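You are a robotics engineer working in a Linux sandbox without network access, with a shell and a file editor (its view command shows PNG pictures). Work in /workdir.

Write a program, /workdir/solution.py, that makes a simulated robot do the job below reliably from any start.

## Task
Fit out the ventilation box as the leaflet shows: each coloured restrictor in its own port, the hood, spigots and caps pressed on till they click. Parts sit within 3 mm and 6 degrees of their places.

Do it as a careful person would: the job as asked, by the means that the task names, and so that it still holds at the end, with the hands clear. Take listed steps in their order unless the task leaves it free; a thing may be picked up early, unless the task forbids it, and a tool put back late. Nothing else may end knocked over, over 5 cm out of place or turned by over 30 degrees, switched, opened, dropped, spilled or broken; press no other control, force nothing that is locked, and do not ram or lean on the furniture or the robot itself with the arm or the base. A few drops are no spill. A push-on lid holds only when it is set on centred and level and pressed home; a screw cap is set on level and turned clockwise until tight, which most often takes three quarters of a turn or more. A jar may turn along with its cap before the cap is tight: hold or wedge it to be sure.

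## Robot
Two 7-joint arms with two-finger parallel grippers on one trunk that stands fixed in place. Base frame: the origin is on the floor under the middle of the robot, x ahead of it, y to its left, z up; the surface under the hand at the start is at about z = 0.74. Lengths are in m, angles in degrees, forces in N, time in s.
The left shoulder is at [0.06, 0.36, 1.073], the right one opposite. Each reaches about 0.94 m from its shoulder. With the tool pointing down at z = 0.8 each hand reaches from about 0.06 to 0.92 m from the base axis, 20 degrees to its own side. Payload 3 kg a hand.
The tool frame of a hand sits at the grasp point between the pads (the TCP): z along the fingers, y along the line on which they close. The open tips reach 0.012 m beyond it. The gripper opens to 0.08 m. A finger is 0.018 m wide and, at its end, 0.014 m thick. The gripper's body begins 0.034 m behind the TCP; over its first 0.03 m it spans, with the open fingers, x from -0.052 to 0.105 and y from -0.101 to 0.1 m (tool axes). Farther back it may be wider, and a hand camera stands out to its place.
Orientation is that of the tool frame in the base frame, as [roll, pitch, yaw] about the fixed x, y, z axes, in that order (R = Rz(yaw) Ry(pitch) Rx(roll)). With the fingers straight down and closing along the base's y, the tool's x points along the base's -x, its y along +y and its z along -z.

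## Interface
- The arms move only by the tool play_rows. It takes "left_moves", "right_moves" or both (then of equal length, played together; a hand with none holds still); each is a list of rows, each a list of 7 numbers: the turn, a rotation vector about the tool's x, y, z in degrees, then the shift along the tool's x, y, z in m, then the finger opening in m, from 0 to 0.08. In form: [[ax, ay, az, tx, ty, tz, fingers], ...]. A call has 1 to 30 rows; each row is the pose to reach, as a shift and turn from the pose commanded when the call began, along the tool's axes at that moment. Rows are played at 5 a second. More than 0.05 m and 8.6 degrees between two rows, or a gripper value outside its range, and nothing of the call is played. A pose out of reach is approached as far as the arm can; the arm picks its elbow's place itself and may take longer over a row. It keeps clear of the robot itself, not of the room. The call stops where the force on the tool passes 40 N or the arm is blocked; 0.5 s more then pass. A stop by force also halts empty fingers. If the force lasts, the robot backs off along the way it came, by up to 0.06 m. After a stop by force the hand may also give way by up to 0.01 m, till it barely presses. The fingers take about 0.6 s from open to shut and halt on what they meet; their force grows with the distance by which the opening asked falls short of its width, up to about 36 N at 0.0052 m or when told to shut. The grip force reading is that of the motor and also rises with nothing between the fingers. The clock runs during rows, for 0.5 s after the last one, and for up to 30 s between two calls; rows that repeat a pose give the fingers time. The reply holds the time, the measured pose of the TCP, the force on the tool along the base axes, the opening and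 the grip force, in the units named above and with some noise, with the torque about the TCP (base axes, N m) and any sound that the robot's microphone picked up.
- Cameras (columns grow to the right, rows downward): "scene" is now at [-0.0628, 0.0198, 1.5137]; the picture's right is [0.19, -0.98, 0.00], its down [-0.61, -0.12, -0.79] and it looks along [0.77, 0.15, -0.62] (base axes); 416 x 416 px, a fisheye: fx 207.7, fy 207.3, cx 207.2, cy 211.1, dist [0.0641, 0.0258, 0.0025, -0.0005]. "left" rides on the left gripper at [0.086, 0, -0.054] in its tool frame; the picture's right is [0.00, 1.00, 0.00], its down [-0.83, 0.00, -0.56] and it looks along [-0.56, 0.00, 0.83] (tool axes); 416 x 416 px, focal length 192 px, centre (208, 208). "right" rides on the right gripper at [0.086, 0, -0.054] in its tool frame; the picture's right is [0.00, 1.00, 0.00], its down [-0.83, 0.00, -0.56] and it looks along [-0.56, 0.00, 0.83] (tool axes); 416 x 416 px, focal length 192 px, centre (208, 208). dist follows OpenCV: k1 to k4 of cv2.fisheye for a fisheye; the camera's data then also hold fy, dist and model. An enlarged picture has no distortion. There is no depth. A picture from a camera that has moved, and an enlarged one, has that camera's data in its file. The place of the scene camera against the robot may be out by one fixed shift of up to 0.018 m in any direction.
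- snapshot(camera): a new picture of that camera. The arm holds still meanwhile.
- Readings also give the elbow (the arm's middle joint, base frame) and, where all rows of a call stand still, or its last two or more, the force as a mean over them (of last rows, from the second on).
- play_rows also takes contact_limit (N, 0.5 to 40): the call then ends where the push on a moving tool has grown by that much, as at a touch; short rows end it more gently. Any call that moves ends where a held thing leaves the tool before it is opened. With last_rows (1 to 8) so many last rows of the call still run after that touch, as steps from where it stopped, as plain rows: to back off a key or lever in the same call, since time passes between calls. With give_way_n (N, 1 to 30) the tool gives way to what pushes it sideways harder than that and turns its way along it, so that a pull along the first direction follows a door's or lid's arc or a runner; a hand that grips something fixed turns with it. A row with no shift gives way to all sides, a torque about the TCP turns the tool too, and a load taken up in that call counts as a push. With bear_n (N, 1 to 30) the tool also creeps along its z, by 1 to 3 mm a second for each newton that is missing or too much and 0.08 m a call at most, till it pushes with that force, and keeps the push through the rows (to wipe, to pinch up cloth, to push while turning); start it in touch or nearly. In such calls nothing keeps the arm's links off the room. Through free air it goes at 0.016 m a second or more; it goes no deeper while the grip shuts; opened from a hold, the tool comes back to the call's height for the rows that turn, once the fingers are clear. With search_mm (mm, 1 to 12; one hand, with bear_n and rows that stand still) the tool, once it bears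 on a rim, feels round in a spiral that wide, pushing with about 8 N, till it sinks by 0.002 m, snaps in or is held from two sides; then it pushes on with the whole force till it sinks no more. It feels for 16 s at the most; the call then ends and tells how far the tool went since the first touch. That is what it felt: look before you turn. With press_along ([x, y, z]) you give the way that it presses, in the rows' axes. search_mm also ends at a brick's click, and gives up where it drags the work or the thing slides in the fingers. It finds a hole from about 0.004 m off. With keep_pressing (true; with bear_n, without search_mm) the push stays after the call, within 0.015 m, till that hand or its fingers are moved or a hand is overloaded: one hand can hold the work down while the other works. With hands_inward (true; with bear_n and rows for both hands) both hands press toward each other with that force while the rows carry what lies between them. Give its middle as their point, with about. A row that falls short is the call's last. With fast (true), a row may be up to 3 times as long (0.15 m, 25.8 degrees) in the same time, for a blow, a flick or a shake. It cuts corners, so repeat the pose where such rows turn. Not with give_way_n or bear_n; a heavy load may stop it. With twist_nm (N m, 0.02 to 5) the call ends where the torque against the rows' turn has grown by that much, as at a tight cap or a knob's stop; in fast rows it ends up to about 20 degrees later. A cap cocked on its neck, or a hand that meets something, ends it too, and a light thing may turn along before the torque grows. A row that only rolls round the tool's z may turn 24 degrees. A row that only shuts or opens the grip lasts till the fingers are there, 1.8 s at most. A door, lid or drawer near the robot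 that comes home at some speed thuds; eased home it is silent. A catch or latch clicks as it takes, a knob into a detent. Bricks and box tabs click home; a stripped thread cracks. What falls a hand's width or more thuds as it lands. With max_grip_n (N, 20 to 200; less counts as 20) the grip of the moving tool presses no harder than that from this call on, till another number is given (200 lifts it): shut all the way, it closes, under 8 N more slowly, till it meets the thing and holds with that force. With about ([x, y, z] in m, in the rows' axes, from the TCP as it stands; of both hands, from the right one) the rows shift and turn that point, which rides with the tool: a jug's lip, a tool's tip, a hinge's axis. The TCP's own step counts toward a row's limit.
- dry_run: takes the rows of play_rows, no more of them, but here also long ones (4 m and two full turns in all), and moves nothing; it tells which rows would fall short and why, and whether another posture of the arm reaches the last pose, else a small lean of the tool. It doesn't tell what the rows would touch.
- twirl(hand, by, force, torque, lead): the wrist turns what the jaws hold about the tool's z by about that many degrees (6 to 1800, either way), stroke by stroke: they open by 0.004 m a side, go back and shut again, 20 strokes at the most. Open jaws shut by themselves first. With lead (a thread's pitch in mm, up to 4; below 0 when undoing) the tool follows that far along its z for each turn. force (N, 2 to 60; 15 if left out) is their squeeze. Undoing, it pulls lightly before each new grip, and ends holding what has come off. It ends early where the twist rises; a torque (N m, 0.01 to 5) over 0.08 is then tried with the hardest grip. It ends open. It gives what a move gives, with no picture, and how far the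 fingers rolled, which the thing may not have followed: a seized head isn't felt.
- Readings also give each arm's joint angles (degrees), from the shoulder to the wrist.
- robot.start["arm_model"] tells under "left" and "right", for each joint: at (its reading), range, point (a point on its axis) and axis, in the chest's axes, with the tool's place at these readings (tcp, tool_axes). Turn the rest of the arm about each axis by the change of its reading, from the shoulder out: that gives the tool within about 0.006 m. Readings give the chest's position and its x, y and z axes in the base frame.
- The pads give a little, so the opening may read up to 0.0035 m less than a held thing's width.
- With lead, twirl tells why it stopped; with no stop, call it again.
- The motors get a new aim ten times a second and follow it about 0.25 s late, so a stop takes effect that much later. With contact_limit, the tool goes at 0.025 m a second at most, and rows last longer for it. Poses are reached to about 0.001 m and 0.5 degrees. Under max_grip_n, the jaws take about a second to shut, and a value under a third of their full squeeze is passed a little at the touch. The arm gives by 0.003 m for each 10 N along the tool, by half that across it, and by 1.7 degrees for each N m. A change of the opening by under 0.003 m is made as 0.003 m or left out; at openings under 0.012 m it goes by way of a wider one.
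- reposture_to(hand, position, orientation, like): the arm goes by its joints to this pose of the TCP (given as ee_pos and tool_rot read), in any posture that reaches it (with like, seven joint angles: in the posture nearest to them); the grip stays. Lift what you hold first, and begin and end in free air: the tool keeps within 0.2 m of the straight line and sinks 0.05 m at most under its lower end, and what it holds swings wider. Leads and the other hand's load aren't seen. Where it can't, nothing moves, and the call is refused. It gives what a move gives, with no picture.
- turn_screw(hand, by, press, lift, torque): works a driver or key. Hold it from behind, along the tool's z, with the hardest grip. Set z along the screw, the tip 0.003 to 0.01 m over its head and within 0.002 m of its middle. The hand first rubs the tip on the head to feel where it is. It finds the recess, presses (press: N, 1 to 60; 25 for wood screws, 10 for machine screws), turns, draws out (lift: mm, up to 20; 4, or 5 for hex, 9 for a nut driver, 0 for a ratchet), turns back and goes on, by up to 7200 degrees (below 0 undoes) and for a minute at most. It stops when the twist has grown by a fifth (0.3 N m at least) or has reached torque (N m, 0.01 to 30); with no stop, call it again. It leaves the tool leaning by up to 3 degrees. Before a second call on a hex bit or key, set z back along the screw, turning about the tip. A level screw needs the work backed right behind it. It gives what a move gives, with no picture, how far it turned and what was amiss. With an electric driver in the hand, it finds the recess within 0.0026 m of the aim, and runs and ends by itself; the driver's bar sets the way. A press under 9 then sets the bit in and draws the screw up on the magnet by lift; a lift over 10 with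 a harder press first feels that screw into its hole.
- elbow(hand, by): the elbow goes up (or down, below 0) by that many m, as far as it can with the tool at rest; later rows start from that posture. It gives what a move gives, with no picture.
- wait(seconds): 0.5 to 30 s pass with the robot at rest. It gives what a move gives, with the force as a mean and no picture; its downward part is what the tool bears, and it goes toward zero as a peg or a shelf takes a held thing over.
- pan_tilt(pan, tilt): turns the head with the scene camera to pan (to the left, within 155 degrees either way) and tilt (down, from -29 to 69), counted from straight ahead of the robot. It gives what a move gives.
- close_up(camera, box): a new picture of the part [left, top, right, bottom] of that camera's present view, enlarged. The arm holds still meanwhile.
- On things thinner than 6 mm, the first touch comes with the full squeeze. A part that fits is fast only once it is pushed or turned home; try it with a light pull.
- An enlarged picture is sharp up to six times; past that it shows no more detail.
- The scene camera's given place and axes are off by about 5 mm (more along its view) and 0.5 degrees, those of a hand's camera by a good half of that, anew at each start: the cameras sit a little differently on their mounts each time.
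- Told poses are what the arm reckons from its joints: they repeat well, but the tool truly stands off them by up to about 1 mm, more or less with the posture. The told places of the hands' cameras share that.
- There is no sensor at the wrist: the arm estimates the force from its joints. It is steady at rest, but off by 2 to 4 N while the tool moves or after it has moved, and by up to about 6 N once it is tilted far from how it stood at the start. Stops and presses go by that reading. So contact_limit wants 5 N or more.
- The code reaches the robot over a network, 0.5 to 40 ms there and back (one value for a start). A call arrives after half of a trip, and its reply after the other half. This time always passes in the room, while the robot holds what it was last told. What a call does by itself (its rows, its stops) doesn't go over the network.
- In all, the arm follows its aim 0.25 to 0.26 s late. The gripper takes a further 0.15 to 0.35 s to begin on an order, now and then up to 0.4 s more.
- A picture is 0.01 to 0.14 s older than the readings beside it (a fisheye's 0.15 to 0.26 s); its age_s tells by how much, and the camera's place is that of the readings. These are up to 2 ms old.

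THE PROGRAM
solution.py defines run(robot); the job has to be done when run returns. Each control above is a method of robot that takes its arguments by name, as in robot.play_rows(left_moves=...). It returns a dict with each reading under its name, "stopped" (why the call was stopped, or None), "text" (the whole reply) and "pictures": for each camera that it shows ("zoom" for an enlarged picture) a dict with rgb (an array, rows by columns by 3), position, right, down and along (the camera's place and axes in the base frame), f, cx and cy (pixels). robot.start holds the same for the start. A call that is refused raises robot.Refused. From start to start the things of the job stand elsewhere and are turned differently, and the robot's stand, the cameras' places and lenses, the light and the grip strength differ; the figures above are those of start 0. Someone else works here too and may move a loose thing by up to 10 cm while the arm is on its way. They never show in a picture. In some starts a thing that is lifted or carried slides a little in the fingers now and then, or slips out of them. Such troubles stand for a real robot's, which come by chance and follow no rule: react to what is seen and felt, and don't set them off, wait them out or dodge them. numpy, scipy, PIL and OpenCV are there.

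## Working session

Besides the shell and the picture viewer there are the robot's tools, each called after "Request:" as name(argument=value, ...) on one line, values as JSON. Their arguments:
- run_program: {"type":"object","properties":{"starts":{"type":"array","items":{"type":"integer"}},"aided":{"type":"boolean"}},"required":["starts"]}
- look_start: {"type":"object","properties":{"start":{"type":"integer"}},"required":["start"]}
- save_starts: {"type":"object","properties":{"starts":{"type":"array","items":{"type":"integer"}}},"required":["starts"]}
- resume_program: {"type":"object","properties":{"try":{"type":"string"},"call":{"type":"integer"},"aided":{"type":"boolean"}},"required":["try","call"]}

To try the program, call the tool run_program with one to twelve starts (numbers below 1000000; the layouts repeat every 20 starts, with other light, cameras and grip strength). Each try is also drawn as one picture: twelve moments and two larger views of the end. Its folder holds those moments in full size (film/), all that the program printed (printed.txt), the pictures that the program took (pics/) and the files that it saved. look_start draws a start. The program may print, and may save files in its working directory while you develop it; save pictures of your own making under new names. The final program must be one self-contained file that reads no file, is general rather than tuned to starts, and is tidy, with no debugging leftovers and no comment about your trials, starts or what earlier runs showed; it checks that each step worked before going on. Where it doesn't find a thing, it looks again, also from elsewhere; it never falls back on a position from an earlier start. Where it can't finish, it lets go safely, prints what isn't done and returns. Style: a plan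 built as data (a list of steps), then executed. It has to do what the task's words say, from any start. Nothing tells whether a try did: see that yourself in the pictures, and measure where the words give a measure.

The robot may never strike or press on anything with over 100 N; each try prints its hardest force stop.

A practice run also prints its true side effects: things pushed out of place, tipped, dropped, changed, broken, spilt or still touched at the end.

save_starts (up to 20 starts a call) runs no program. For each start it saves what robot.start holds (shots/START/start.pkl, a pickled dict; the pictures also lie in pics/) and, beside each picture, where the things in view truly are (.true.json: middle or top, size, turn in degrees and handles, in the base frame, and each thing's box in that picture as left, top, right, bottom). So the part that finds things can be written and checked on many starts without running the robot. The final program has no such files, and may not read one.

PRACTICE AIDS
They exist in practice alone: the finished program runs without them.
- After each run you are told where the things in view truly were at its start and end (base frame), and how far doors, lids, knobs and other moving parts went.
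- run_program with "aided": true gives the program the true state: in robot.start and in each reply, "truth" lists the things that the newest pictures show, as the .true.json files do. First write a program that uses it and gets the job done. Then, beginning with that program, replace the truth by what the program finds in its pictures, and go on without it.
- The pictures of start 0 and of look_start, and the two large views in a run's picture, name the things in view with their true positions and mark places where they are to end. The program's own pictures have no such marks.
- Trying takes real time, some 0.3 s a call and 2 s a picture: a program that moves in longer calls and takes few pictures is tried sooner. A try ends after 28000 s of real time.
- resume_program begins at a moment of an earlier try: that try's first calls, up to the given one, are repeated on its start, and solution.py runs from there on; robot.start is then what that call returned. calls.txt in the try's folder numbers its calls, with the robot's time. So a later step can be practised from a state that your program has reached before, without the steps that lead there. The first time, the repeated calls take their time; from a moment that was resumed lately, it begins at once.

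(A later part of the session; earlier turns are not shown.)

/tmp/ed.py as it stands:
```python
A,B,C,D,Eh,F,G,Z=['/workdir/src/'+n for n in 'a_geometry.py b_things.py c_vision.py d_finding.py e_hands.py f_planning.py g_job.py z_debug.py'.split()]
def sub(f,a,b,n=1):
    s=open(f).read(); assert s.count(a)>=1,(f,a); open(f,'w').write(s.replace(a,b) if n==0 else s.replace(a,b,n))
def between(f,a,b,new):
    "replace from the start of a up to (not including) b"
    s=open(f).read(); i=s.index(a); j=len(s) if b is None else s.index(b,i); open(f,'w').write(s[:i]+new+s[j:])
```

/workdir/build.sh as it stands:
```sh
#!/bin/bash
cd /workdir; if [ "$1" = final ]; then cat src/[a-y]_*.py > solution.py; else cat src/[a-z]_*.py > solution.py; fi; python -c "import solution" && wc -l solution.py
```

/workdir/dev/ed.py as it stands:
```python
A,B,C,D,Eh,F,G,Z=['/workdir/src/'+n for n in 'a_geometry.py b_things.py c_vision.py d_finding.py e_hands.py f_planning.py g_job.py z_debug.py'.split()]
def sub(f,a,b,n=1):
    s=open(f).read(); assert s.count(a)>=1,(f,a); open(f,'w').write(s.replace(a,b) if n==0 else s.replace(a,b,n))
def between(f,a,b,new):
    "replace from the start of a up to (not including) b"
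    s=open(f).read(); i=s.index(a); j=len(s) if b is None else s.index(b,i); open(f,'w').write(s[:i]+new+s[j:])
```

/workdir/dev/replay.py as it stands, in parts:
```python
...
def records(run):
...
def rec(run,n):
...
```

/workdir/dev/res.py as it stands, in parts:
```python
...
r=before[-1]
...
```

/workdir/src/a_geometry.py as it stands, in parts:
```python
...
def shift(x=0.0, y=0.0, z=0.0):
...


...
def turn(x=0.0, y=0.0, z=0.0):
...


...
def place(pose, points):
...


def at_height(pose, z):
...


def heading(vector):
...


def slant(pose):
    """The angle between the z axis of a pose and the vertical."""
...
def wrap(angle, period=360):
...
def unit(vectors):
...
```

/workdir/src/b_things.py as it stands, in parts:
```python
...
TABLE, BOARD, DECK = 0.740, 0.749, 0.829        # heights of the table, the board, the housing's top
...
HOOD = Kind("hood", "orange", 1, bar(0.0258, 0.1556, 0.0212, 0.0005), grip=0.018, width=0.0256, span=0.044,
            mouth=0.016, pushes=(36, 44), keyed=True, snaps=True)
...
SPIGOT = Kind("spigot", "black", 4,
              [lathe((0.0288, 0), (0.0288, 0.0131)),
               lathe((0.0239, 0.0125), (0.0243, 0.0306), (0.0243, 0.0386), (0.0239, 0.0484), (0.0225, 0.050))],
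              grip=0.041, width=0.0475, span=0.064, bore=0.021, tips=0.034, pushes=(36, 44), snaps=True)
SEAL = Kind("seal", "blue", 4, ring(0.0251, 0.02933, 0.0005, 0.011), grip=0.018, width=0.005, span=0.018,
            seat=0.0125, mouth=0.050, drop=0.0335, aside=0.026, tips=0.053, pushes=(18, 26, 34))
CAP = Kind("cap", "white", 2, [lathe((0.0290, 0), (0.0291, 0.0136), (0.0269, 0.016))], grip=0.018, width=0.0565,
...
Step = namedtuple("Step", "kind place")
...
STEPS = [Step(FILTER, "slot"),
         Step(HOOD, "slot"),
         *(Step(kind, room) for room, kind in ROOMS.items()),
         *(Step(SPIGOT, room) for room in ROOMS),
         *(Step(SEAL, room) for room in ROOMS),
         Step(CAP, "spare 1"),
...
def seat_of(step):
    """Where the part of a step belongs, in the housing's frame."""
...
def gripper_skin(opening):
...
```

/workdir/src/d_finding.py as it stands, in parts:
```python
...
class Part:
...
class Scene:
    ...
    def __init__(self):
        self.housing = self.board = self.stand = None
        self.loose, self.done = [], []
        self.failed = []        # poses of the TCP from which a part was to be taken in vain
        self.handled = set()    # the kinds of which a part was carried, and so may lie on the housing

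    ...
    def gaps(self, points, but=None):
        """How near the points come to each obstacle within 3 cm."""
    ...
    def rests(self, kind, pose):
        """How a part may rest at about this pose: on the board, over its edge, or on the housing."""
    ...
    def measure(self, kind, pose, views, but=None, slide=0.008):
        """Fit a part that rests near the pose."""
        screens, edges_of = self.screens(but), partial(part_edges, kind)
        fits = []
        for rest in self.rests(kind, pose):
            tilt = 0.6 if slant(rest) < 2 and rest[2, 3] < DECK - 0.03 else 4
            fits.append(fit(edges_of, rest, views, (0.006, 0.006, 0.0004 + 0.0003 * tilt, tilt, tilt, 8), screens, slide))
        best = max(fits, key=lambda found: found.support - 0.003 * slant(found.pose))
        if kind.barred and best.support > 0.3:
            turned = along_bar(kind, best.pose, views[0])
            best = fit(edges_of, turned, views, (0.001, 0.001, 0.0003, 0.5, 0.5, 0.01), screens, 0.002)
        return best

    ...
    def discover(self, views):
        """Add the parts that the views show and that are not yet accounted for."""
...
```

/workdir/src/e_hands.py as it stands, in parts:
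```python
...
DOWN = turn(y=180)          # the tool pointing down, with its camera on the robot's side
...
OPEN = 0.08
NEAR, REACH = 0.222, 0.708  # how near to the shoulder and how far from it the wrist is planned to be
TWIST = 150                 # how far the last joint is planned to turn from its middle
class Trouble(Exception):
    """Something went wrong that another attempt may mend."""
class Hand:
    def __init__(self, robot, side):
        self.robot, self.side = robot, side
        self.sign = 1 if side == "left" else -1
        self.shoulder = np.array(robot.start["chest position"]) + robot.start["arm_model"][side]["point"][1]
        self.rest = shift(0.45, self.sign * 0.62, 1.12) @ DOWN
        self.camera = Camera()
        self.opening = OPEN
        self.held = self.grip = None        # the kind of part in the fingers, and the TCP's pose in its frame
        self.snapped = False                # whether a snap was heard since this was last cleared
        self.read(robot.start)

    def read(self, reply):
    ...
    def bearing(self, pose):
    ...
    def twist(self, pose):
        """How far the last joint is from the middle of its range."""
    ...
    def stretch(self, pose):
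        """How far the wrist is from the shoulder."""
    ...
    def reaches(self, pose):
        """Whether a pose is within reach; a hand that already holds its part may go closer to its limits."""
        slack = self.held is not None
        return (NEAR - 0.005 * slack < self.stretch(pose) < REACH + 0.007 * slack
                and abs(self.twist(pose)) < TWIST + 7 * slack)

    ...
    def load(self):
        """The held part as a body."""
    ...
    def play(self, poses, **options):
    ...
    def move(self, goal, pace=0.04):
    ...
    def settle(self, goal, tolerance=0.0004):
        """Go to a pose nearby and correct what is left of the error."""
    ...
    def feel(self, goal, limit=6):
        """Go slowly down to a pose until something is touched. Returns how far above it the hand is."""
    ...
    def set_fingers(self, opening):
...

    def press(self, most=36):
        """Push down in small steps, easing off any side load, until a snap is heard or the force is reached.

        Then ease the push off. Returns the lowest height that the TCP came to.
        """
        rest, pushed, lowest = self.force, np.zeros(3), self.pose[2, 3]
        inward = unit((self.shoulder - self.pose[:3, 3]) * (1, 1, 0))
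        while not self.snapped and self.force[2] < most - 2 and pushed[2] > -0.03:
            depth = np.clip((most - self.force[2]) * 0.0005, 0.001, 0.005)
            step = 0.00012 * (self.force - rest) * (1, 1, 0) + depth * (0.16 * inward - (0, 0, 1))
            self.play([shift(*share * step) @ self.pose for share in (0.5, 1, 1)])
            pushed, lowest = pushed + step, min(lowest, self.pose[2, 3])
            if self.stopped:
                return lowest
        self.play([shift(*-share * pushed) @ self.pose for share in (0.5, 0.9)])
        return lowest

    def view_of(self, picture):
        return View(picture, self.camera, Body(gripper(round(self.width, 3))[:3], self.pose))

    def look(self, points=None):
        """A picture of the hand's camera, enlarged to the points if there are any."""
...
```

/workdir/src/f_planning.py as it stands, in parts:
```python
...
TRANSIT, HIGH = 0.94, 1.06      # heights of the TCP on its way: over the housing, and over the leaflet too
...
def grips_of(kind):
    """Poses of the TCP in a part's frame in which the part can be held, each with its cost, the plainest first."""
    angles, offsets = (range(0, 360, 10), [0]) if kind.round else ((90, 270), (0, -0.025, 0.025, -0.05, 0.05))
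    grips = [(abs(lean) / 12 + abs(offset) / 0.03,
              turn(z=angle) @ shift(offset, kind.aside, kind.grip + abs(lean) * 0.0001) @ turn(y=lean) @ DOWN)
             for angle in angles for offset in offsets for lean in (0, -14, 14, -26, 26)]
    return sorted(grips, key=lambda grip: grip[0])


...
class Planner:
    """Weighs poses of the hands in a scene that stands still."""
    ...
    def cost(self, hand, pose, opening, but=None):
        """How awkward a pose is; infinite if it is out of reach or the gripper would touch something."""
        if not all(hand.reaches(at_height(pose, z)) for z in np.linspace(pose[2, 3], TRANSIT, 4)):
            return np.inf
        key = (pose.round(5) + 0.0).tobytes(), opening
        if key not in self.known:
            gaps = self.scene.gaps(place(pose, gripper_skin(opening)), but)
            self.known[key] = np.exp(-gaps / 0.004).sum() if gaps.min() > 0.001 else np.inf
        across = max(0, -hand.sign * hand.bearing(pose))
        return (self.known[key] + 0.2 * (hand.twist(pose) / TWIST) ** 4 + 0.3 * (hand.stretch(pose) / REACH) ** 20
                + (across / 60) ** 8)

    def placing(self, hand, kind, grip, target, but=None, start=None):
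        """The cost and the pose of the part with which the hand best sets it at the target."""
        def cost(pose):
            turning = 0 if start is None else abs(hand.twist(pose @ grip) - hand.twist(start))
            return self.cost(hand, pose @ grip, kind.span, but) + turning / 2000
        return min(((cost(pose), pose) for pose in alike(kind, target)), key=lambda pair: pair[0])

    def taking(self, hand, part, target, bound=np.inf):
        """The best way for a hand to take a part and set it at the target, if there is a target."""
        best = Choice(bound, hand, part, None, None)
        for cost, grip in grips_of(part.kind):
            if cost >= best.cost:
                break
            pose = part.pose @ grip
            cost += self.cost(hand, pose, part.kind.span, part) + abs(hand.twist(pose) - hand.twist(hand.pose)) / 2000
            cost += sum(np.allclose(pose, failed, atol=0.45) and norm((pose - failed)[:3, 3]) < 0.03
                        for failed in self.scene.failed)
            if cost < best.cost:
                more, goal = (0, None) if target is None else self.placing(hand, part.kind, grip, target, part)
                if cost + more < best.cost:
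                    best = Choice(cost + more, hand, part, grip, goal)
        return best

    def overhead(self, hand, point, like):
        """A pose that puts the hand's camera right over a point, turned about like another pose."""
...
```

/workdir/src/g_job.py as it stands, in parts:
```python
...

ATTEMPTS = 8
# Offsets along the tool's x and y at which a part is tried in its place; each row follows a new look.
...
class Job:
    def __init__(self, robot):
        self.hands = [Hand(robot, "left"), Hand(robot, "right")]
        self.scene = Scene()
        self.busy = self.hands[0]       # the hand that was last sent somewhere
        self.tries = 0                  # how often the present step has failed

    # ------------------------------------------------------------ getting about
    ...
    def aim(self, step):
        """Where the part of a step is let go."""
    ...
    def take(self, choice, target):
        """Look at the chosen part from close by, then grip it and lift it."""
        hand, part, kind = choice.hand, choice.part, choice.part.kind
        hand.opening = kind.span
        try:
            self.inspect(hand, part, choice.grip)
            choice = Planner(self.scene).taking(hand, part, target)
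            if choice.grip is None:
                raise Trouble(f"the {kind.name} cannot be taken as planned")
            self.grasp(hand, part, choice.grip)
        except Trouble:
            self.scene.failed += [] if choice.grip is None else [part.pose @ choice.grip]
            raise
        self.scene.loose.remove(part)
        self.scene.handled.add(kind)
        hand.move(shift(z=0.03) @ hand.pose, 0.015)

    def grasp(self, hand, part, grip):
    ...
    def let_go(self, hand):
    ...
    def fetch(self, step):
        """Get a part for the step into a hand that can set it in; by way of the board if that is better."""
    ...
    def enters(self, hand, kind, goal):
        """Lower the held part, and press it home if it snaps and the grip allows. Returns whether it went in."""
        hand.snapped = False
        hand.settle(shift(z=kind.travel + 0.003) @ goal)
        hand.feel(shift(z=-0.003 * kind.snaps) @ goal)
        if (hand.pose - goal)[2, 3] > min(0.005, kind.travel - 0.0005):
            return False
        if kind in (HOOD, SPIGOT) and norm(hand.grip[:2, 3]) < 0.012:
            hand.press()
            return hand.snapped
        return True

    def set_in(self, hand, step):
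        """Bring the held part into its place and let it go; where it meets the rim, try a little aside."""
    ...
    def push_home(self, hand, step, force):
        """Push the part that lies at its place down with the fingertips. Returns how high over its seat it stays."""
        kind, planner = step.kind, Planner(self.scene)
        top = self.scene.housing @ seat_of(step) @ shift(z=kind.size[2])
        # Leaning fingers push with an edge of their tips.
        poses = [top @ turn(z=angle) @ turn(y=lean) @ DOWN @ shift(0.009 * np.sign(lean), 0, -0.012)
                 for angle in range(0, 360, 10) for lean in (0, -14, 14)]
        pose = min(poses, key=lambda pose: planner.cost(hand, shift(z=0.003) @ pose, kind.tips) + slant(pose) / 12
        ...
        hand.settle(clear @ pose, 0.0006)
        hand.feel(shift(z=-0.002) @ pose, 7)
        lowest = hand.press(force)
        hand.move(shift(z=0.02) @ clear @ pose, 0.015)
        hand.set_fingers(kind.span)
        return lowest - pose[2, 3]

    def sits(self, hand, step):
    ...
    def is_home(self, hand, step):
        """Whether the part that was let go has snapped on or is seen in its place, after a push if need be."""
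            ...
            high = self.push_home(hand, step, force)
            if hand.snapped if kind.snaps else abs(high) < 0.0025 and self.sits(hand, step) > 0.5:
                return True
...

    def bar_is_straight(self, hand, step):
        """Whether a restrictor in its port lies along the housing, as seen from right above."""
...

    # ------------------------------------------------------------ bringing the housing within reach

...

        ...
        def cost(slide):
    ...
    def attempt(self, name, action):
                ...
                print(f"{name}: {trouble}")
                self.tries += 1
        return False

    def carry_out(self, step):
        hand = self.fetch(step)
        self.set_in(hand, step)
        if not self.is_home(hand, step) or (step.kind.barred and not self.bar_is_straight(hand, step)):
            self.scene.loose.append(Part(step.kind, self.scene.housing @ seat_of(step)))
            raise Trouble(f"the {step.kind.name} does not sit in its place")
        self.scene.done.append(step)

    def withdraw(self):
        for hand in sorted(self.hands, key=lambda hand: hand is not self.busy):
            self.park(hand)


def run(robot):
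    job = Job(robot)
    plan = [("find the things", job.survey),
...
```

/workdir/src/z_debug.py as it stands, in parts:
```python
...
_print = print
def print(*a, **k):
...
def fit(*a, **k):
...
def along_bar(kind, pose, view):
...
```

Request:
resume_program(try="024_start153", call=438, aided=true)

```text
start 153: the program ran to its end; ended at 624 s after 26 calls; force stops 0; side effects: none; picture: runs/025_start153/film.png
truly, at the start (base frame, m): air distribution housing middle [0.603, 0.078, 0.793], turned -90.0 degrees; pleated filter middle [0.599, 0.328, 0.785], turned -90.0 degrees; green flow restrictor middle [0.465, 0.405, 0.76], turned -80.0 degrees; yellow flow restrictor middle [0.418, -0.019, 0.76], turned -4.0 degrees; red flow restrictor middle [0.423, 0.049, 0.76], turned -93.0 degrees; yellow flow restrictor middle [0.417, 0.126, 0.76], turned -139.0 degrees; blue duct seal middle [0.546, -0.242, 0.754], turned -90.0 degrees; blue duct seal middle [0.508, -0.37, 0.754], turned -77.0 degrees; blue duct seal middle [0.662, -0.194, 0.754], turned -90.0 degrees; blue duct seal middle [0.647, -0.346, 0.754], turned 21.0 degrees; orange filter hood middle [0.596, 0.501, 0.759], turned 137.0 degrees; black duct spigot middle [0.456, -0.156, 0.774], turned -90.0 degrees; black duct spigot middle [0.456, -0.241, 0.774], turned -90.0 degrees; black duct spigot middle [0.413, -0.321, 0.774], turned -3.0 degrees; black duct spigot middle [0.546, -0.157, 0.774], turned -90.0 degrees; white blanking cap middle [0.415, 0.32, 0.757], turned 143.0 degrees
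truly, at the end (base frame, m): air distribution housing middle [0.602, 0.078, 0.793], turned -90.0 degrees; pleated filter middle [0.603, 0.184, 0.809], turned -90.0 degrees; green flow restrictor middle [0.645, 0.113, 0.84], turned -90.0 degrees; yellow flow restrictor middle [0.558, 0.029, 0.84], turned 90.0 degrees; red flow restrictor middle [0.559, 0.113, 0.84], turned -90.0 degrees; yellow flow restrictor middle [0.644, -0.057, 0.84], turned 88.0 degrees; blue duct seal middle [0.645, -0.058, 0.848], turned -68.0 degrees; blue duct seal middle [0.508, -0.37, 0.754], turned -77.0 degrees; blue duct seal middle [0.558, 0.027, 0.847], turned -87.0 degrees; blue duct seal middle [0.646, 0.112, 0.848], turned 139.0 degrees; orange filter hood middle [0.603, 0.185, 0.84], turned 90.0 degrees; black duct spigot middle [0.647, 0.113, 0.854], turned -75.0 degrees; black duct spigot middle [0.558, 0.028, 0.854], turned -76.0 degrees; black duct spigot middle [0.645, -0.057, 0.854], turned 15.0 degrees; black duct spigot middle [0.559, 0.113, 0.854], turned -104.0 degrees; white blanking cap middle [0.415, 0.32, 0.757], turned 143.0 degrees
bed 2 snapped False 0.0008575561601601445
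bed 1 snapped False 0.0009575561601601335
done 12
```

```bash
cd /workdir && cut -c1-220 runs/025_start153/log.txt; grep -l "pop" runs/*/log.txt runs/*/printed.txt | head; grep -h "heard" runs/*/log.txt | awk '{print $4}' | sort | uniq -c
```

```text
 598.4   #4 feel from [-0.2  0.3] to [0.9 0.2 3.2] F [-0.7  0.7  2.1]
 603.7   #9 press False [-0  2 12]-0.1 [-4 -2 22]-0.2 [-2 -2 31]-0.2 [-4 -2 39]-0.3 [-2 -0  6]-0.1
 606.4   #11 pushed 0.9 lean 0
 615.0   #18 feel from [ 0.  -0.1] to [-0.3 -0.4  3.3] F [0.6 1.7 2.3]
 621.4   #24 press False [ 1  1 10]-0.1 [ 1  2 20]-0.2 [ 0  2 28]-0.2 [ 0  1 37]-0.3 [ 0  0 39]-0.3 [1 1 6]-0.1
 624.1   #26 pushed 1.0 lean 0
 624.1 END cpu 1 done 12
runs/024_start153/log.txt
     53 None
      1 pop
     18 snap
      4 thud
```

```bash
cd /workdir && cat > /tmp/g1.py <<'E'
def go(job, robot):
    h = job.busy
    job.scene.done = job.scene.done[:10]
    old = h.read; heard = []
    def read(r): old(r); heard.append(r.get("heard"))
    h.read = read
    for room in ("bed 2", "bed 1"):
        seat = job.scene.housing @ seat_of(Step(SPIGOT, room))
        h.opening = SPIGOT.span
        pl = Planner(job.scene)
        pose = min((seat @ turn(z=a) @ shift(z=0.046) @ DOWN for a in range(0, 360, 10)), key=lambda p: pl.cost(h, p, SPIGOT.span) + abs(h.twist(p)) / 500)
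        job.go(h, shift(z=0.03) @ pose); h.settle(shift(z=0.03) @ pose); h.feel(pose); h.set_fingers(0.0)
        out = []; z0 = h.pose[2, 3]
        for i in range(9):
            h.play([shift(z=0.0015) @ h.pose] * 2); out.append("%.0fN %.1f %s" % (h.force[2], (h.pose[2, 3] - z0) * 1000, heard[-1] or ""))
            if h.pose[2, 3] - z0 > 0.005: break
        _print(room, "w %.4f" % h.width, "; ".join(out))
        h.snapped = False; h.feel(shift(z=-0.003) @ pose); h.press(); _print("snapped", h.snapped)
        h.set_fingers(SPIGOT.span); h.move(shift(z=0.05) @ h.pose)
E
python dev/res.py 024_start153 439 /tmp/g1.py
```

```text
right 12 None
```

Request:
resume_program(try="024_start153", call=438)

```text
start 153: the program ran to its end; ended at 654 s after 52 calls; force stops 1, the hardest at 40 N; side effects: none; picture: runs/026_start153/film.png
truly, at the start (base frame, m): air distribution housing middle [0.603, 0.078, 0.793], turned -90.0 degrees; pleated filter middle [0.599, 0.328, 0.785], turned -90.0 degrees; green flow restrictor middle [0.465, 0.405, 0.76], turned -80.0 degrees; yellow flow restrictor middle [0.418, -0.019, 0.76], turned -4.0 degrees; red flow restrictor middle [0.423, 0.049, 0.76], turned -93.0 degrees; yellow flow restrictor middle [0.417, 0.126, 0.76], turned -139.0 degrees; blue duct seal middle [0.546, -0.242, 0.754], turned -90.0 degrees; blue duct seal middle [0.508, -0.37, 0.754], turned -77.0 degrees; blue duct seal middle [0.662, -0.194, 0.754], turned -90.0 degrees; blue duct seal middle [0.647, -0.346, 0.754], turned 21.0 degrees; orange filter hood middle [0.596, 0.501, 0.759], turned 137.0 degrees; black duct spigot middle [0.456, -0.156, 0.774], turned -90.0 degrees; black duct spigot middle [0.456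, -0.241, 0.774], turned -90.0 degrees; black duct spigot middle [0.413, -0.321, 0.774], turned -3.0 degrees; black duct spigot middle [0.546, -0.157, 0.774], turned -90.0 degrees; white blanking cap middle [0.415, 0.32, 0.757], turned 143.0 degrees
truly, at the end (base frame, m): air distribution housing middle [0.6, 0.076, 0.793], turned -91.0 degrees; yellow flow restrictor middle [0.642, -0.06, 0.84], turned 88.0 degrees; blue duct seal middle [0.642, -0.06, 0.848], turned -68.0 degrees; blue duct seal middle [0.508, -0.37, 0.754], turned -77.0 degrees; blue duct seal middle [0.556, 0.026, 0.847], turned -88.0 degrees; blue duct seal middle [0.644, 0.11, 0.848], turned 139.0 degrees; orange filter hood middle [0.602, 0.183, 0.84], turned 90.0 degrees; black duct spigot middle [0.645, 0.11, 0.854], turned -76.0 degrees; black duct spigot middle [0.555, 0.026, 0.854], turned -76.0 degrees; black duct spigot middle [0.643, -0.06, 0.854], turned 15.0 degrees; black duct spigot middle [0.557, 0.112, 0.854], turned -105.0 degrees; white blanking cap middle [0.415, 0.32, 0.757], turned 143.0 degrees; white blanking cap middle [0.425, 0.479, 0.757], turned -24.0 degrees; leaflet middle [0.815, -0.148, 0.882], turned -90.0 degrees; brown kitting board middle [0.658, 0.063, 0.752], turned -90.0 degrees
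bed 2 w 0.0470 -1N 0.0 ; -5N 0.0 ; -7N 0.0 ; -11N 0.0 ; -13N 0.0 ; -16N 0.1 ; -17N 0.5 ; -18N 1.7 ; -20N 4.0 
snapped False
bed 1 w 0.0473 0N 0.0 ; -2N 0.0 ; -6N 0.0 ; -8N 0.0 ; -12N 0.0 ; -13N 0.5 ; -14N 1.7 ; -17N 3.7 ; -17N 4.5 
snapped False
done 10
```

```bash
cd /workdir && cat > /tmp/t44.py <<'E'
import sys; sys.path.insert(0,'/workdir/dev')
from replay import *
class Rb: start=pickle.load(open('/workdir/shots/7/start.pkl','rb'))
for run,n in (('024_start147',410),('024_start147',445)):
    R=records(run); n=min(R,key=lambda k:abs(k-n)); v,S,r=rec(run,n)
    if not any(p.kind is SPIGOT for p in S.loose): S.discover([v])
    J=Job(Rb); J.scene=S; part=[p for p in S.loose if p.kind is SPIGOT][0]; print(n,part.pose[:3,3],slant(part.pose),part.pose[:3,2])
    P=Planner(S); tgt=J.aim(STEPS[r['done']])
    for h in J.hands:
        for t in (None,tgt):
            c=P.taking(h,part,t); print(h.side,t is None,c.cost,c.grip is not None and (slant(c.grip),h.twist(part.pose@c.grip)))
    h=J.hands[1]
    for cost,g in grips_of(SPIGOT):
        p=part.pose@g; st=min(h.stretch(at_height(p,z)) for z in np.linspace(p[2,3],TRANSIT,4))
        if st>.205: print('%.0f tw%.0f st%.3f gap%.1f'%(slant(g),h.twist(p),st,1000*S.gaps(place(p,gripper_skin(SPIGOT.span)),part).min()),end=' | ')
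    print()
E
python /tmp/t44.py
```

```text
410 [ 0.31 -0.3   0.75] 13.603436820532277 [-0.15 -0.18  0.97]
left True 3.6597789588011067 (np.float64(8.537736462515939e-07), np.float64(45.32605647212671))
left False 3.6946507443478604 (np.float64(8.537736462515939e-07), np.float64(45.32605647212671))
right True inf False
right False inf False
26 tw53 st0.217 gap27.2 | 26 tw44 st0.216 gap28.6 | 26 tw35 st0.214 gap27.3 | 26 tw26 st0.209 gap24.8 | 26 tw-99 st0.207 gap22.9 | 26 tw-108 st0.212 gap24.9 | 26 tw-117 st0.216 gap26.0 | 26 tw-127 st0.217 gap27.2 | 26 tw-136 st0.216 gap28.6 | 26 tw-145 st0.214 gap26.9 | 26 tw-154 st0.209 gap24.3 | 26 tw81 st0.207 gap22.6 | 26 tw72 st0.212 gap24.9 | 26 tw63 st0.216 gap26.0 | 
437 [ 0.28 -0.32  0.75] 9.693313488096415 [-0.12 -0.12  0.99]
left True 4.5251238605040776 (np.float64(8.537736462515939e-07), np.float64(47.375174427456216))
left False 4.559995646050831 (np.float64(8.537736462515939e-07), np.float64(47.375174427456216))
right True inf False
right False inf False
```

```bash
cd /workdir && cat > /tmp/e4.py <<'E'
import sys; sys.path.insert(0,'/workdir/dev')
from ed import *
sub(Eh,'NEAR, REACH = 0.222, 0.708','NEAR, REACH = 0.217, 0.708')
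sub(Eh,'NEAR - 0.005 * slack','NEAR - 0.004 * slack')
sub(F,'for lean in (0, -14, 14, -26, 26)]','for lean in (0, -14, 14, -26, 26, -38, 38)]')
between(F,'        across = max(0','    def placing','''        across, stretch = max(0, -hand.sign * hand.bearing(pose)), hand.stretch(pose)
        return (self.known[key] + 0.2 * (hand.twist(pose) / TWIST) ** 4 + (across / 58) ** 10
                + 0.3 * max(stretch / REACH, NEAR / stretch) ** 20)

''')
between(F,'            cost += sum(np.allclose(pose, failed','            if cost < best.cost:\n                more','''            cost += sum(1 + np.allclose(pose, failed, atol=0.45)
                        for failed in hand.failed if norm((pose - failed)[:3, 3]) < 0.03)
''')
sub(D,'''        self.failed = []        # poses of the TCP from which a part was to be taken in vain
''','')
sub(Eh,'''        self.read(robot.start)
''','''        self.failed = []                    # poses in which it was to take a part, in vain
        self.read(robot.start)
''')
sub(G,'self.scene.failed +=','hand.failed +=')
between(D,'        fits = []\n        for rest in self.rests','        best = max(fits, key=lambda found: found.support - 0.003','''        fits = []
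        for rest in self.rests(kind, pose):
            for tilt in (4,) if slant(rest) > 2 else (0.6,) if rest[2, 3] < DECK - 0.03 else (0.6, 4):
                freedom = 0.006, 0.006, 0.0004 + 0.0003 * tilt, tilt, tilt, 8
                fits.append(fit(edges_of, rest, views, freedom, screens, slide))
''')
sub(G,'ATTEMPTS = 8','ATTEMPTS = 12')
# pushing
sub(B,'pushes=(18, 26, 34)','pushes=(20, 28, 35)')
sub(G,'''        hand.feel(shift(z=-0.002) @ pose, 7)
        lowest = hand.press(force)
        hand.move(shift(z=0.02) @ clear @ pose, 0.015)
        hand.set_fingers(kind.span)
        return lowest - pose[2, 3]
''','''        high = hand.feel(shift(z=-0.002) @ pose, 7 if kind.snaps else force) - 0.002
        if kind.snaps:
            hand.press(force)
        hand.move(shift(z=0.02) @ clear @ pose, 0.015)
        hand.set_fingers(kind.span)
        return high
''')
between(Eh,'    def press(self','    def view_of','''    def press(self, most=36):
        """Push down in small steps, easing off any side load, until a snap is heard. Returns whether it was."""
        rest, pushed = self.force, np.zeros(3)
        inward = unit((self.shoulder - self.pose[:3, 3]) * (1, 1, 0))
        while not self.snapped and self.force[2] < most - 2 and pushed[2] > -0.03:
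            depth = np.clip((most - self.force[2]) * 0.0005, 0.001, 0.005)
            step = 0.00012 * (self.force - rest) * (1, 1, 0) + depth * (0.16 * inward - (0, 0, 1))
            self.play([shift(*share * step) @ self.pose for share in (0.5, 1, 1)])
            pushed += step
            if self.stopped:
                return self.snapped
        self.play([shift(*-share * pushed) @ self.pose for share in (0.5, 0.9)])
        return self.snapped

''')
sub(G,'''        if kind in (HOOD, SPIGOT) and norm(hand.grip[:2, 3]) < 0.012:
            hand.press()
            return hand.snapped
        return True
''','''        return hand.press() if kind in (HOOD, SPIGOT) and norm(hand.grip[:2, 3]) < 0.012 else True
''')
sub(G,'abs(high) < 0.0025','abs(high) < 0.003')
between(G,'    def bar_is_straight','    # ------------------------------------------------------------ bringing','''    def straighten_bar(self, hand, step):
        """Look at a restrictor in its port from right above, and turn it there until it lies along the housing."""
        kind, seat = step.kind, self.scene.housing @ seat_of(step)
        for tolerance in (4.5, 4.5, 5.5, 6.5):
            self.go(hand, Planner(self.scene).overhead(hand, seat[:3, 3], hand.pose))
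            found = along_bar(kind, seat, hand.look(place(seat, kind.hull.corners)))
            yaw = wrap(heading((inv(seat) @ found)[:, 0]), 180)
            if abs(yaw) < tolerance:
                return
            part = Part(kind, seat @ turn(z=yaw))
            grip = Planner(self.scene).taking(hand, part, None).grip
            if grip is None:
                break
            self.grasp(hand, part, grip)
            hand.move(seat @ hand.grip)
            self.let_go(hand)
        raise Trouble(f"the {kind.name} does not lie along the housing")

''')
between(G,'    def carry_out','    def withdraw','''    def carry_out(self, step):
        hand = self.fetch(step)
        self.set_in(hand, step)
        try:
            if not self.is_home(hand, step):
                raise Trouble(f"the {step.kind.name} does not sit in its place")
            if step.kind.barred:
                self.straighten_bar(hand, step)
        except Trouble:
            if hand.held is None:
                self.scene.loose.append(Part(step.kind, self.scene.housing @ seat_of(step)))
            raise
        self.scene.done.append(step)

''')
sub(G,'''        self.tries = 0                  # how often the present step has failed
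''','')
sub(G,'''        self.tries = 0
        while self.tries < ATTEMPTS:''','''        for _ in range(ATTEMPTS):''')
sub(G,'''                self.tries += 1
''','')
sub(Z,'bar_is_straight','straighten_bar')
E
python /tmp/e4.py; ./build.sh; python /tmp/t44.py | cut -c1-200; grep -h -B3 "slipped" runs/0[12]*/log.txt | grep "heard\|PRINT" | cut -c8-110
```

```text
1625 solution.py
410 [ 0.31 -0.3   0.75] 13.603436820532277 [-0.15 -0.18  0.97]
left True 6.971030777297246 (np.float64(8.537736462515939e-07), np.float64(45.32605647212671))
left False 7.004946464239895 (np.float64(8.537736462515939e-07), np.float64(45.32605647212671))
right True 2.325876548667917 (np.float64(25.999999999999996), np.float64(53.33793335106978))
right False 2.78774015517259 (np.float64(25.999999999999996), np.float64(53.33793335106978))
26 tw53 st0.217 gap27.2 | 26 tw44 st0.216 gap28.6 | 26 tw35 st0.214 gap27.3 | 26 tw26 st0.209 gap24.8 | 26 tw-99 st0.207 gap22.9 | 26 tw-108 st0.212 gap24.9 | 26 tw-117 st0.216 gap26.0 | 26 tw-127 st0
437 [ 0.28 -0.32  0.75] 9.693313488096415 [-0.12 -0.12  0.99]
left True 9.130605027043764 (np.float64(8.537736462515939e-07), np.float64(47.375174427456216))
left False 9.164520713986413 (np.float64(8.537736462515939e-07), np.float64(47.375174427456216))
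right True 3.1982541182406985 (np.float64(37.99999999999999), np.float64(58.294265967821616))
right False 3.659935991269879 (np.float64(37.99999999999999), np.float64(58.294265967821616))
38 tw49 st0.252 gap29.0 | 38 tw40 st0.251 gap29.4 | 38 tw31 st0.247 gap28.5 | 38 tw22 st0.241 gap27.5 | 38 tw13 st0.233 gap29.1 | 38 tw4 st0.222 gap30.0 | 38 tw-5 st0.209 gap30.0 | 38 tw-84 st0.217 ga
   #252 heard None stopped stopped in row 2 (right hand): the held thing left the tool; the commanded p
PRINT spigot for study: the spigot slipped out of the fingers
   #409 heard thud stopped stopped in row 7 (left hand): the held thing left the tool; the commanded po
PRINT seal for bed 2: the seal slipped out of the fingers
   #31 heard None stopped row 4 (left hand): the held thing left the tool; 
PRINT filter at slot: the filter slipped out of the fingers
   #122 heard None stopped row 9 (left hand): the held thing left the tool; 
PRINT green restrictor at lounge: the green restrictor slipped out of the fingers
   #362 heard thud stopped row 6 (right hand): the held thing left the tool;
PRINT seal at study: the seal slipped out of the fingers
   #301 heard None stopped row 4 (right hand): the held thing left the tool;
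PRINT spigot at lounge: the spigot slipped out of the fingers
   #312 heard None stopped row 4 (right hand): the held thing left the tool;
PRINT spigot at lounge: the spigot slipped out of the fingers
   #370 heard thud stopped row 5 (right hand): the held thing left the tool;
PRINT spigot at bed 2: the spigot slipped out of the fingers
   #416 heard None stopped row 4 (left hand): the held thing left the tool; 
PRINT spigot at study: the spigot slipped out of the fingers
   #216 heard thud stopped row 3 (left hand): the held thing left the tool; 
PRINT red restrictor at study: the red restrictor slipped out of the fingers
```

Request:
run_program(starts=[147,156,153,158,159,135,143,131], aided=true)

```text
start 147: the program ran to its end; ended at 668 s after 484 calls; force stops 0; side effects: none; picture: runs/027_start147/film.png
truly, at the start (base frame, m): air distribution housing middle [0.498, 0.13, 0.793], turned -90.0 degrees; pleated filter middle [0.492, 0.38, 0.785], turned -90.0 degrees; green flow restrictor middle [0.338, 0.186, 0.76], turned -36.0 degrees; yellow flow restrictor middle [0.334, 0.046, 0.76], turned 104.0 degrees; red flow restrictor middle [0.348, 0.259, 0.76], turned -90.0 degrees; yellow flow restrictor middle [0.348, 0.109, 0.76], turned -90.0 degrees; blue duct seal middle [0.445, -0.191, 0.754], turned -90.0 degrees; blue duct seal middle [0.453, -0.312, 0.754], turned 119.0 degrees; blue duct seal middle [0.553, -0.133, 0.754], turned 38.0 degrees; blue duct seal middle [0.542, -0.301, 0.754], turned -177.0 degrees; orange filter hood middle [0.342, 0.413, 0.759], turned 26.0 degrees; black duct spigot middle [0.318, -0.039, 0.774], turned 167.0 degrees; black duct spigot middle [0.351, -0.162, 0.774], turned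 56.0 degrees; black duct spigot middle [0.302, -0.308, 0.772], turned -151.0 degrees; black duct spigot middle [0.445, -0.106, 0.774], turned -90.0 degrees; white blanking cap middle [0.432, 0.549, 0.756], turned -105.0 degrees
truly, at the end (base frame, m): air distribution housing middle [0.498, 0.13, 0.793], turned -89.0 degrees; yellow flow restrictor middle [0.454, 0.08, 0.84], turned 91.0 degrees; blue duct seal middle [0.454, 0.08, 0.848], turned 15.0 degrees; blue duct seal middle [0.454, 0.164, 0.848], turned -130.0 degrees; blue duct seal middle [0.543, -0.004, 0.848], turned -144.0 degrees; orange filter hood middle [0.497, 0.237, 0.84], turned 90.0 degrees; black duct spigot middle [0.454, 0.079, 0.854], turned 165.0 degrees; black duct spigot middle [0.541, 0.165, 0.854], turned 92.0 degrees; black duct spigot middle [0.453, 0.164, 0.854], turned -43.0 degrees; black duct spigot middle [0.543, -0.005, 0.854], turned -84.0 degrees; white blanking cap middle [0.542, 0.08, 0.837], turned 153.0 degrees; white blanking cap middle [0.455, -0.006, 0.837], turned -127.0 degrees
done 16

start 156: the program ran to its end; ended at 645 s after 489 calls; force stops 0; side effects: none; picture: runs/027_start156/film.png
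truly, at the start (base frame, m): air distribution housing middle [0.584, 0.15, 0.793], turned -92.0 degrees; pleated filter middle [0.586, 0.401, 0.785], turned -92.0 degrees; green flow restrictor middle [0.413, 0.229, 0.76], turned -7.0 degrees; yellow flow restrictor middle [0.597, -0.082, 0.76], turned -17.0 degrees; red flow restrictor middle [0.438, 0.285, 0.76], turned -92.0 degrees; yellow flow restrictor middle [0.414, 0.117, 0.76], turned -42.0 degrees; blue duct seal middle [0.435, -0.166, 0.754], turned 44.0 degrees; blue duct seal middle [0.518, -0.253, 0.754], turned -92.0 degrees; blue duct seal middle [0.61, -0.17, 0.754], turned -92.0 degrees; blue duct seal middle [0.625, -0.254, 0.754], turned -44.0 degrees; orange filter hood middle [0.63, 0.535, 0.759], turned -158.0 degrees; black duct spigot middle [0.432, -0.08, 0.774], turned -92.0 degrees; black duct spigot middle [0.402, 0.011, 0.774], turned 110.0 degrees; black duct spigot middle [0.428, -0.25, 0.774], turned -92.0 degrees; black duct spigot middle [0.516, -0.076, 0.774], turned -20.0 degrees; white blanking cap middle [0.401, 0.41, 0.757], turned -162.0 degrees
truly, at the end (base frame, m): air distribution housing middle [0.584, 0.15, 0.793], turned -92.0 degrees; blue duct seal middle [0.625, 0.014, 0.848], turned 45.0 degrees; blue duct seal middle [0.539, 0.102, 0.848], turned -57.0 degrees; orange filter hood middle [0.587, 0.257, 0.84], turned -92.0 degrees; black duct spigot middle [0.539, 0.102, 0.854], turned -84.0 degrees; black duct spigot middle [0.629, 0.184, 0.854], turned 76.0 degrees; black duct spigot middle [0.624, 0.014, 0.854], turned -77.0 degrees; black duct spigot middle [0.541, 0.187, 0.854], turned 31.0 degrees; white blanking cap middle [0.627, 0.099, 0.837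], turned 166.0 degrees; white blanking cap middle [0.536, 0.017, 0.837], turned 35.0 degrees
done 16

start 153: the program ran to its end; ended at 663 s after 474 calls; force stops 0; side effects: none; picture: runs/027_start153/film.png
truly, at the start (base frame, m): air distribution housing middle [0.603, 0.078, 0.793], turned -90.0 degrees; pleated filter middle [0.599, 0.328, 0.785], turned -90.0 degrees; green flow restrictor middle [0.465, 0.405, 0.76], turned -80.0 degrees; yellow flow restrictor middle [0.418, -0.019, 0.76], turned -4.0 degrees; red flow restrictor middle [0.423, 0.049, 0.76], turned -93.0 degrees; yellow flow restrictor middle [0.417, 0.126, 0.76], turned -139.0 degrees; blue duct seal middle [0.546, -0.242, 0.754], turned -90.0 degrees; blue duct seal middle [0.508, -0.37, 0.754], turned -77.0 degrees; blue duct seal middle [0.662, -0.194, 0.754], turned -90.0 degrees; blue duct seal middle [0.647, -0.346, 0.754], turned 21.0 degrees; orange filter hood middle [0.596, 0.501, 0.759], turned 137.0 degrees; black duct spigot middle [0.456, -0.156, 0.774], turned -90.0 degrees; black duct spigot middle [0.456, -0.241, 0.774], turned -90.0 degrees; black duct spigot middle [0.413, -0.321, 0.774], turned -3.0 degrees; black duct spigot middle [0.546, -0.157, 0.774], turned -90.0 degrees; white blanking cap middle [0.415, 0.32, 0.757], turned 143.0 degrees
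truly, at the end (base frame, m): air distribution housing middle [0.603, 0.078, 0.793], turned -90.0 degrees; yellow flow restrictor middle [0.559, 0.028, 0.84], turned 90.0 degrees; blue duct seal middle [0.56, 0.114, 0.848], turned -124.0 degrees; blue duct seal middle [0.645, -0.058, 0.848], turned -85.0 degrees; blue duct seal middle [0.558, 0.028, 0.848], turned 56.0 degrees; orange filter hood middle [0.603, 0.185, 0.84], turned 89.0 degrees; black duct spigot middle [0.647, 0.113, 0.854], turned -76.0 degrees; black duct spigot middle [0.559, 0.113, 0.854], turned -98.0 degrees; black duct spigot middle [0.646, -0.057, 0.854], turned 15.0 degrees; black duct spigot middle [0.558, 0.028, 0.854], turned -74.0 degrees; white blanking cap middle [0.646, 0.028, 0.837], turned 131.0 degrees; white blanking cap middle [0.558, -0.057, 0.837], turned -79.0 degrees
done 16

start 158: the program ran to its end; ended at 224 s after 130 calls; force stops 0; side effects: none; picture: runs/027_start158/film.png
truly, at the start (base frame, m): air distribution housing middle [0.588, 0.095, 0.793], turned -92.0 degrees; pleated filter middle [0.591, 0.345, 0.785], turned -92.0 degrees; green flow restrictor middle [0.394, 0.18, 0.76], turned 54.0 degrees; yellow flow restrictor middle [0.642, -0.134, 0.76], turned 172.0 degrees; red flow restrictor middle [0.451, 0.254, 0.76], turned 73.0 degrees; yellow flow restrictor middle [0.436, 0.026, 0.76], turned 31.0 degrees; blue duct seal middle [0.524, -0.223, 0.754], turned -92.0 degrees; blue duct seal middle [0.516, -0.335, 0.754], turned 21.0 degrees; blue duct seal middle [0.601, -0.214, 0.754], turned -11.0 degrees; blue duct seal middle [0.633, -0.311, 0.754], turned -63.0 degrees; orange filter hood middle [0.619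, 0.495, 0.759], turned -169.0 degrees; black duct spigot middle [0.438, -0.079, 0.774], turned 17.0 degrees; black duct spigot middle [0.414, -0.216, 0.774], turned 53.0 degrees; black duct spigot middle [0.38, -0.323, 0.774], turned -143.0 degrees; black duct spigot middle [0.526, -0.138, 0.774], turned -92.0 degrees; white blanking cap middle [0.451, 0.33, 0.757], turned -92.0 degrees
truly, at the end (base frame, m): air distribution housing middle [0.588, 0.095, 0.793], turned -92.0 degrees; yellow flow restrictor middle [0.642, -0.134, 0.76], turned 172.0 degrees; red flow restrictor middle [0.451, 0.254, 0.76], turned 73.0 degrees; yellow flow restrictor middle [0.628, -0.042, 0.84], turned -94.0 degrees; blue duct seal middle [0.524, -0.223, 0.754], turned -92.0 degrees; blue duct seal middle [0.516, -0.335, 0.754], turned 21.0 degrees; blue duct seal middle [0.601, -0.214, 0.754], turned -11.0 degrees; blue duct seal middle [0.633, -0.311, 0.754], turned -63.0 degrees; orange filter hood middle [0.592, 0.202, 0.84], turned -92.0 degrees; black duct spigot middle [0.438, -0.079, 0.774], turned 17.0 degrees; black duct spigot middle [0.414, -0.216, 0.774], turned 53.0 degrees; black duct spigot middle [0.38, -0.323, 0.774], turned -143.0 degrees; black duct spigot middle [0.526, -0.138, 0.774], turned -92.0 degrees; white blanking cap middle [0.451, 0.33, 0.757], turned -92.0 degrees; white blanking cap middle [0.501, 0.517, 0.756], turned -179.0 degrees
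done 4

start 159: the program ran to its end; ended at 627 s after 457 calls; force stops 0; side effects: none; picture: runs/027_start159/film.png
truly, at the start (base frame, m): air distribution housing middle [0.634, 0.016, 0.793], turned -88.0 degrees; pleated filter middle [0.622, 0.265, 0.785], turned -88.0 degrees; green flow restrictor middle [0.738, 0.249, 0.76], turned -143.0 degrees; yellow flow restrictor middle [0.458, -0.135, 0.76], turned -32.0 degrees; red flow restrictor middle [0.475, -0.006, 0.76], turned 94.0 degrees; yellow flow restrictor middle [0.432, -0.067, 0.76], turned -84.0 degrees; blue duct seal middle [0.587, -0.306, 0.754], turned -88.0 degrees; blue duct seal middle [0.585, -0.427, 0.754], turned 67.0 degrees; blue duct seal middle [0.713, -0.252, 0.754], turned 3.0 degrees; blue duct seal middle [0.712, -0.352, 0.754], turned -104.0 degrees; orange filter hood middle [0.565, 0.425, 0.759], turned 5.0 degrees; black duct spigot middle [0.495, -0.223, 0.774], turned -88.0 degrees; black duct spigot middle [0.497, -0.308, 0.774], turned -88.0 degrees; black duct spigot middle [0.479, -0.419, 0.774], turned -35.0 degrees; black duct spigot middle [0.585, -0.221, 0.774], turned -88.0 degrees; white blanking cap middle [0.432, 0.249, 0.757], turned -177.0 degrees
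truly, at the end (base frame, m): air distribution housing middle [0.634, 0.016, 0.793], turned -88.0 degrees; yellow flow restrictor middle [0.591, -0.034, 0.84], turned 91.0 degrees; blue duct seal middle [0.591, -0.036, 0.848], turned 99.0 degrees; blue duct seal middle [0.681, -0.118, 0.848], turned -85.0 degrees; orange filter hood middle [0.631, 0.123, 0.84], turned 92.0 degrees; black duct spigot middle [0.677, 0.052, 0.854], turned -72.0 degrees; black duct spigot middle [0.591, -0.036, 0.854], turned -64.0 degrees; black duct spigot middle [0.682, -0.118, 0.854], turned -8.0 degrees; black duct spigot middle [0.589, 0.049, 0.854], turned -49.0 degrees; white blanking cap middle [0.594, -0.12, 0.837], turned 167.0 degrees; white blanking cap middle [0.679, -0.033, 0.837], turned -118.0 degrees
done 16

start 135: the program ran to its end; ended at 678 s after 478 calls; force stops 0; side effects: none; picture: runs/027_start135/film.png
truly, at the start (base frame, m): air distribution housing middle [0.713, 0.252, 0.793], turned 3.0 degrees; pleated filter middle [0.593, 0.388, 0.785], turned -92.0 degrees; green flow restrictor middle [0.417, -0.043, 0.76], turned -27.0 degrees; yellow flow restrictor middle [0.656, 0.046, 0.76], turned -122.0 degrees; red flow restrictor middle [0.408, 0.212, 0.76], turned -175.0 degrees; yellow flow restrictor middle [0.403, 0.12, 0.76], turned 171.0 degrees; blue duct seal middle [0.611, -0.155, 0.754], turned -95.0 degrees; blue duct seal middle [0.524, -0.284, 0.754], turned 70.0 degrees; blue duct seal middle [0.548, 0.094, 0.754], turned -3.0 degrees; blue duct seal middle [0.623, -0.312, 0.754], turned -39.0 degrees; orange filter hood middle [0.669, 0.441, 0.759], turned 73.0 degrees; black duct spigot middle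 [0.534, -0.093, 0.774], turned 178.0 degrees; black duct spigot middle [0.433, -0.177, 0.774], turned -92.0 degrees; black duct spigot middle [0.399, -0.309, 0.773], turned 29.0 degrees; black duct spigot middle [0.55, -0.018, 0.774], turned -2.0 degrees; white blanking cap middle [0.525, 0.55, 0.757], turned 132.0 degrees
truly, at the end (base frame, m): air distribution housing middle [0.701, 0.255, 0.793], turned 2.0 degrees; yellow flow restrictor middle [0.835, 0.304, 0.84], turned -179.0 degrees; blue duct seal middle [0.752, 0.214, 0.848], turned 91.0 degrees; blue duct seal middle [0.834, 0.304, 0.848], turned 177.0 degrees; blue duct seal middle [0.667, 0.211, 0.848], turned 27.0 degrees; orange filter hood middle [0.594, 0.252, 0.84], turned 2.0 degrees; black duct spigot middle [0.834, 0.304, 0.854], turned -139.0 degrees; black duct spigot middle [0.752, 0.213, 0.854], turned -52.0 degrees; black duct spigot middle [0.667, 0.21, 0.854], turned -52.0 degrees; black duct spigot middle [0.664, 0.298, 0.854], turned 28.0 degrees; white blanking cap middle [0.837, 0.216, 0.837], turned -39.0 degrees; white blanking cap middle [0.749, 0.301, 0.837], turned 8.0 degrees
done 16

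start 143: the program ran to its end; ended at 634 s after 470 calls; force stops 0; side effects: none; picture: runs/027_start143/film.png
truly, at the start (base frame, m): air distribution housing middle [0.782, 0.245, 0.793], turned -175.0 degrees; pleated filter middle [0.651, 0.378, 0.785], turned -89.0 degrees; green flow restrictor middle [0.495, 0.257, 0.76], turned -84.0 degrees; yellow flow restrictor middle [0.473, 0.105, 0.76], turned -168.0 degrees; red flow restrictor middle [0.665, 0.511, 0.76], turned 17.0 degrees; yellow flow restrictor middle [0.476, 0.177, 0.76], turned -106.0 degrees; blue duct seal middle [0.503, 0.012, 0.754], turned -82.0 degrees; blue duct seal middle [0.579, -0.333, 0.752], turned 108.0 degrees; blue duct seal middle [0.686, 0.024, 0.754], turned 173.0 degrees; blue duct seal middle [0.735, -0.299, 0.754], turned -71.0 degrees; orange filter hood middle [0.554, 0.449, 0.759], turned 120.0 degrees; black duct spigot middle [0.499, -0.11, 0.774], turned -124.0 degrees; black duct spigot middle [0.524, -0.195, 0.774], turned -89.0 degrees; black duct spigot middle [0.476, -0.284, 0.774], turned -6.0 degrees; black duct spigot middle [0.666, -0.093, 0.774], turned -92.0 degrees; white blanking cap middle [0.512, 0.354, 0.757], turned -89.0 degrees
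truly, at the end (base frame, m): air distribution housing middle [0.748, 0.256, 0.793], turned -174.0 degrees; blue duct seal middle [0.618, 0.2, 0.848], turned -57.0 degrees; blue duct seal middle [0.694, 0.296, 0.848], turned 32.0 degrees; blue duct seal middle [0.787, 0.216, 0.848], turned -171.0 degrees; orange filter hood middle [0.854, 0.266, 0.84], turned -175.0 degrees; black duct spigot middle [0.618, 0.199, 0.854], turned -92.0 degrees; black duct spigot middle [0.694, 0.295, 0.854], turned -49.0 degrees; black duct spigot middle [0.778, 0.303, 0.854], turned 100.0 degrees; black duct spigot middle [0.787, 0.216, 0.854], turned -70.0 degrees; white blanking cap middle [0.609, 0.287, 0.837], turned -59.0 degrees; white blanking cap middle [0.702, 0.208, 0.837], turned -79.0 degrees
done 16

start 131: the program ran to its end; ended at 644 s after 470 calls; force stops 0; side effects: none; picture: runs/027_start131/film.png
truly, at the start (base frame, m): air distribution housing middle [0.656, 0.209, 0.793], turned -5.0 degrees; pleated filter middle [0.589, 0.363, 0.785], turned -93.0 degrees; green flow restrictor middle [0.497, 0.453, 0.76], turned 83.0 degrees; yellow flow restrictor middle [0.408, 0.008, 0.76], turned 14.0 degrees; red flow restrictor middle [0.437, 0.251, 0.76], turned -93.0 degrees; yellow flow restrictor middle [0.436, 0.071, 0.76], turned -159.0 degrees; blue duct seal middle [0.508, -0.204, 0.754], turned -93.0 degrees; blue duct seal middle [0.504, -0.289, 0.754], turned -93.0 degrees; blue duct seal middle [0.625, -0.185, 0.754], turned -81.0 degrees; blue duct seal middle [0.581, -0.279, 0.754], turned -90.0 degrees; orange filter hood middle [0.654, 0.513, 0.759], turned 72.0 degrees; black duct spigot middle [0.388,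 -0.074, 0.774], turned -119.0 degrees; black duct spigot middle [0.418, -0.199, 0.774], turned -93.0 degrees; black duct spigot middle [0.385, -0.339, 0.771], turned 138.0 degrees; black duct spigot middle [0.486, -0.113, 0.774], turned 132.0 degrees; white blanking cap middle [0.422, 0.353, 0.757], turned -160.0 degrees
truly, at the end (base frame, m): air distribution housing middle [0.656, 0.209, 0.793], turned -5.0 degrees; yellow flow restrictor middle [0.701, 0.16, 0.84], turned 174.0 degrees; blue duct seal middle [0.794, 0.241, 0.848], turned -44.0 degrees; blue duct seal middle [0.702, 0.162, 0.848], turned -59.0 degrees; orange filter hood middle [0.549, 0.219, 0.84], turned -5.0 degrees; black duct spigot middle [0.794, 0.241, 0.854], turned -73.0 degrees; black duct spigot middle [0.701, 0.161, 0.854], turned -51.0 degrees; black duct spigot middle [0.617, 0.169, 0.854], turned 163.0 degrees; black duct spigot middle [0.625, 0.256, 0.854], turned 165.0 degrees; white blanking cap middle [0.709, 0.249, 0.837], turned -99.0 degrees; white blanking cap middle [0.786, 0.153, 0.837], turned -146.0 degrees
done 16
```

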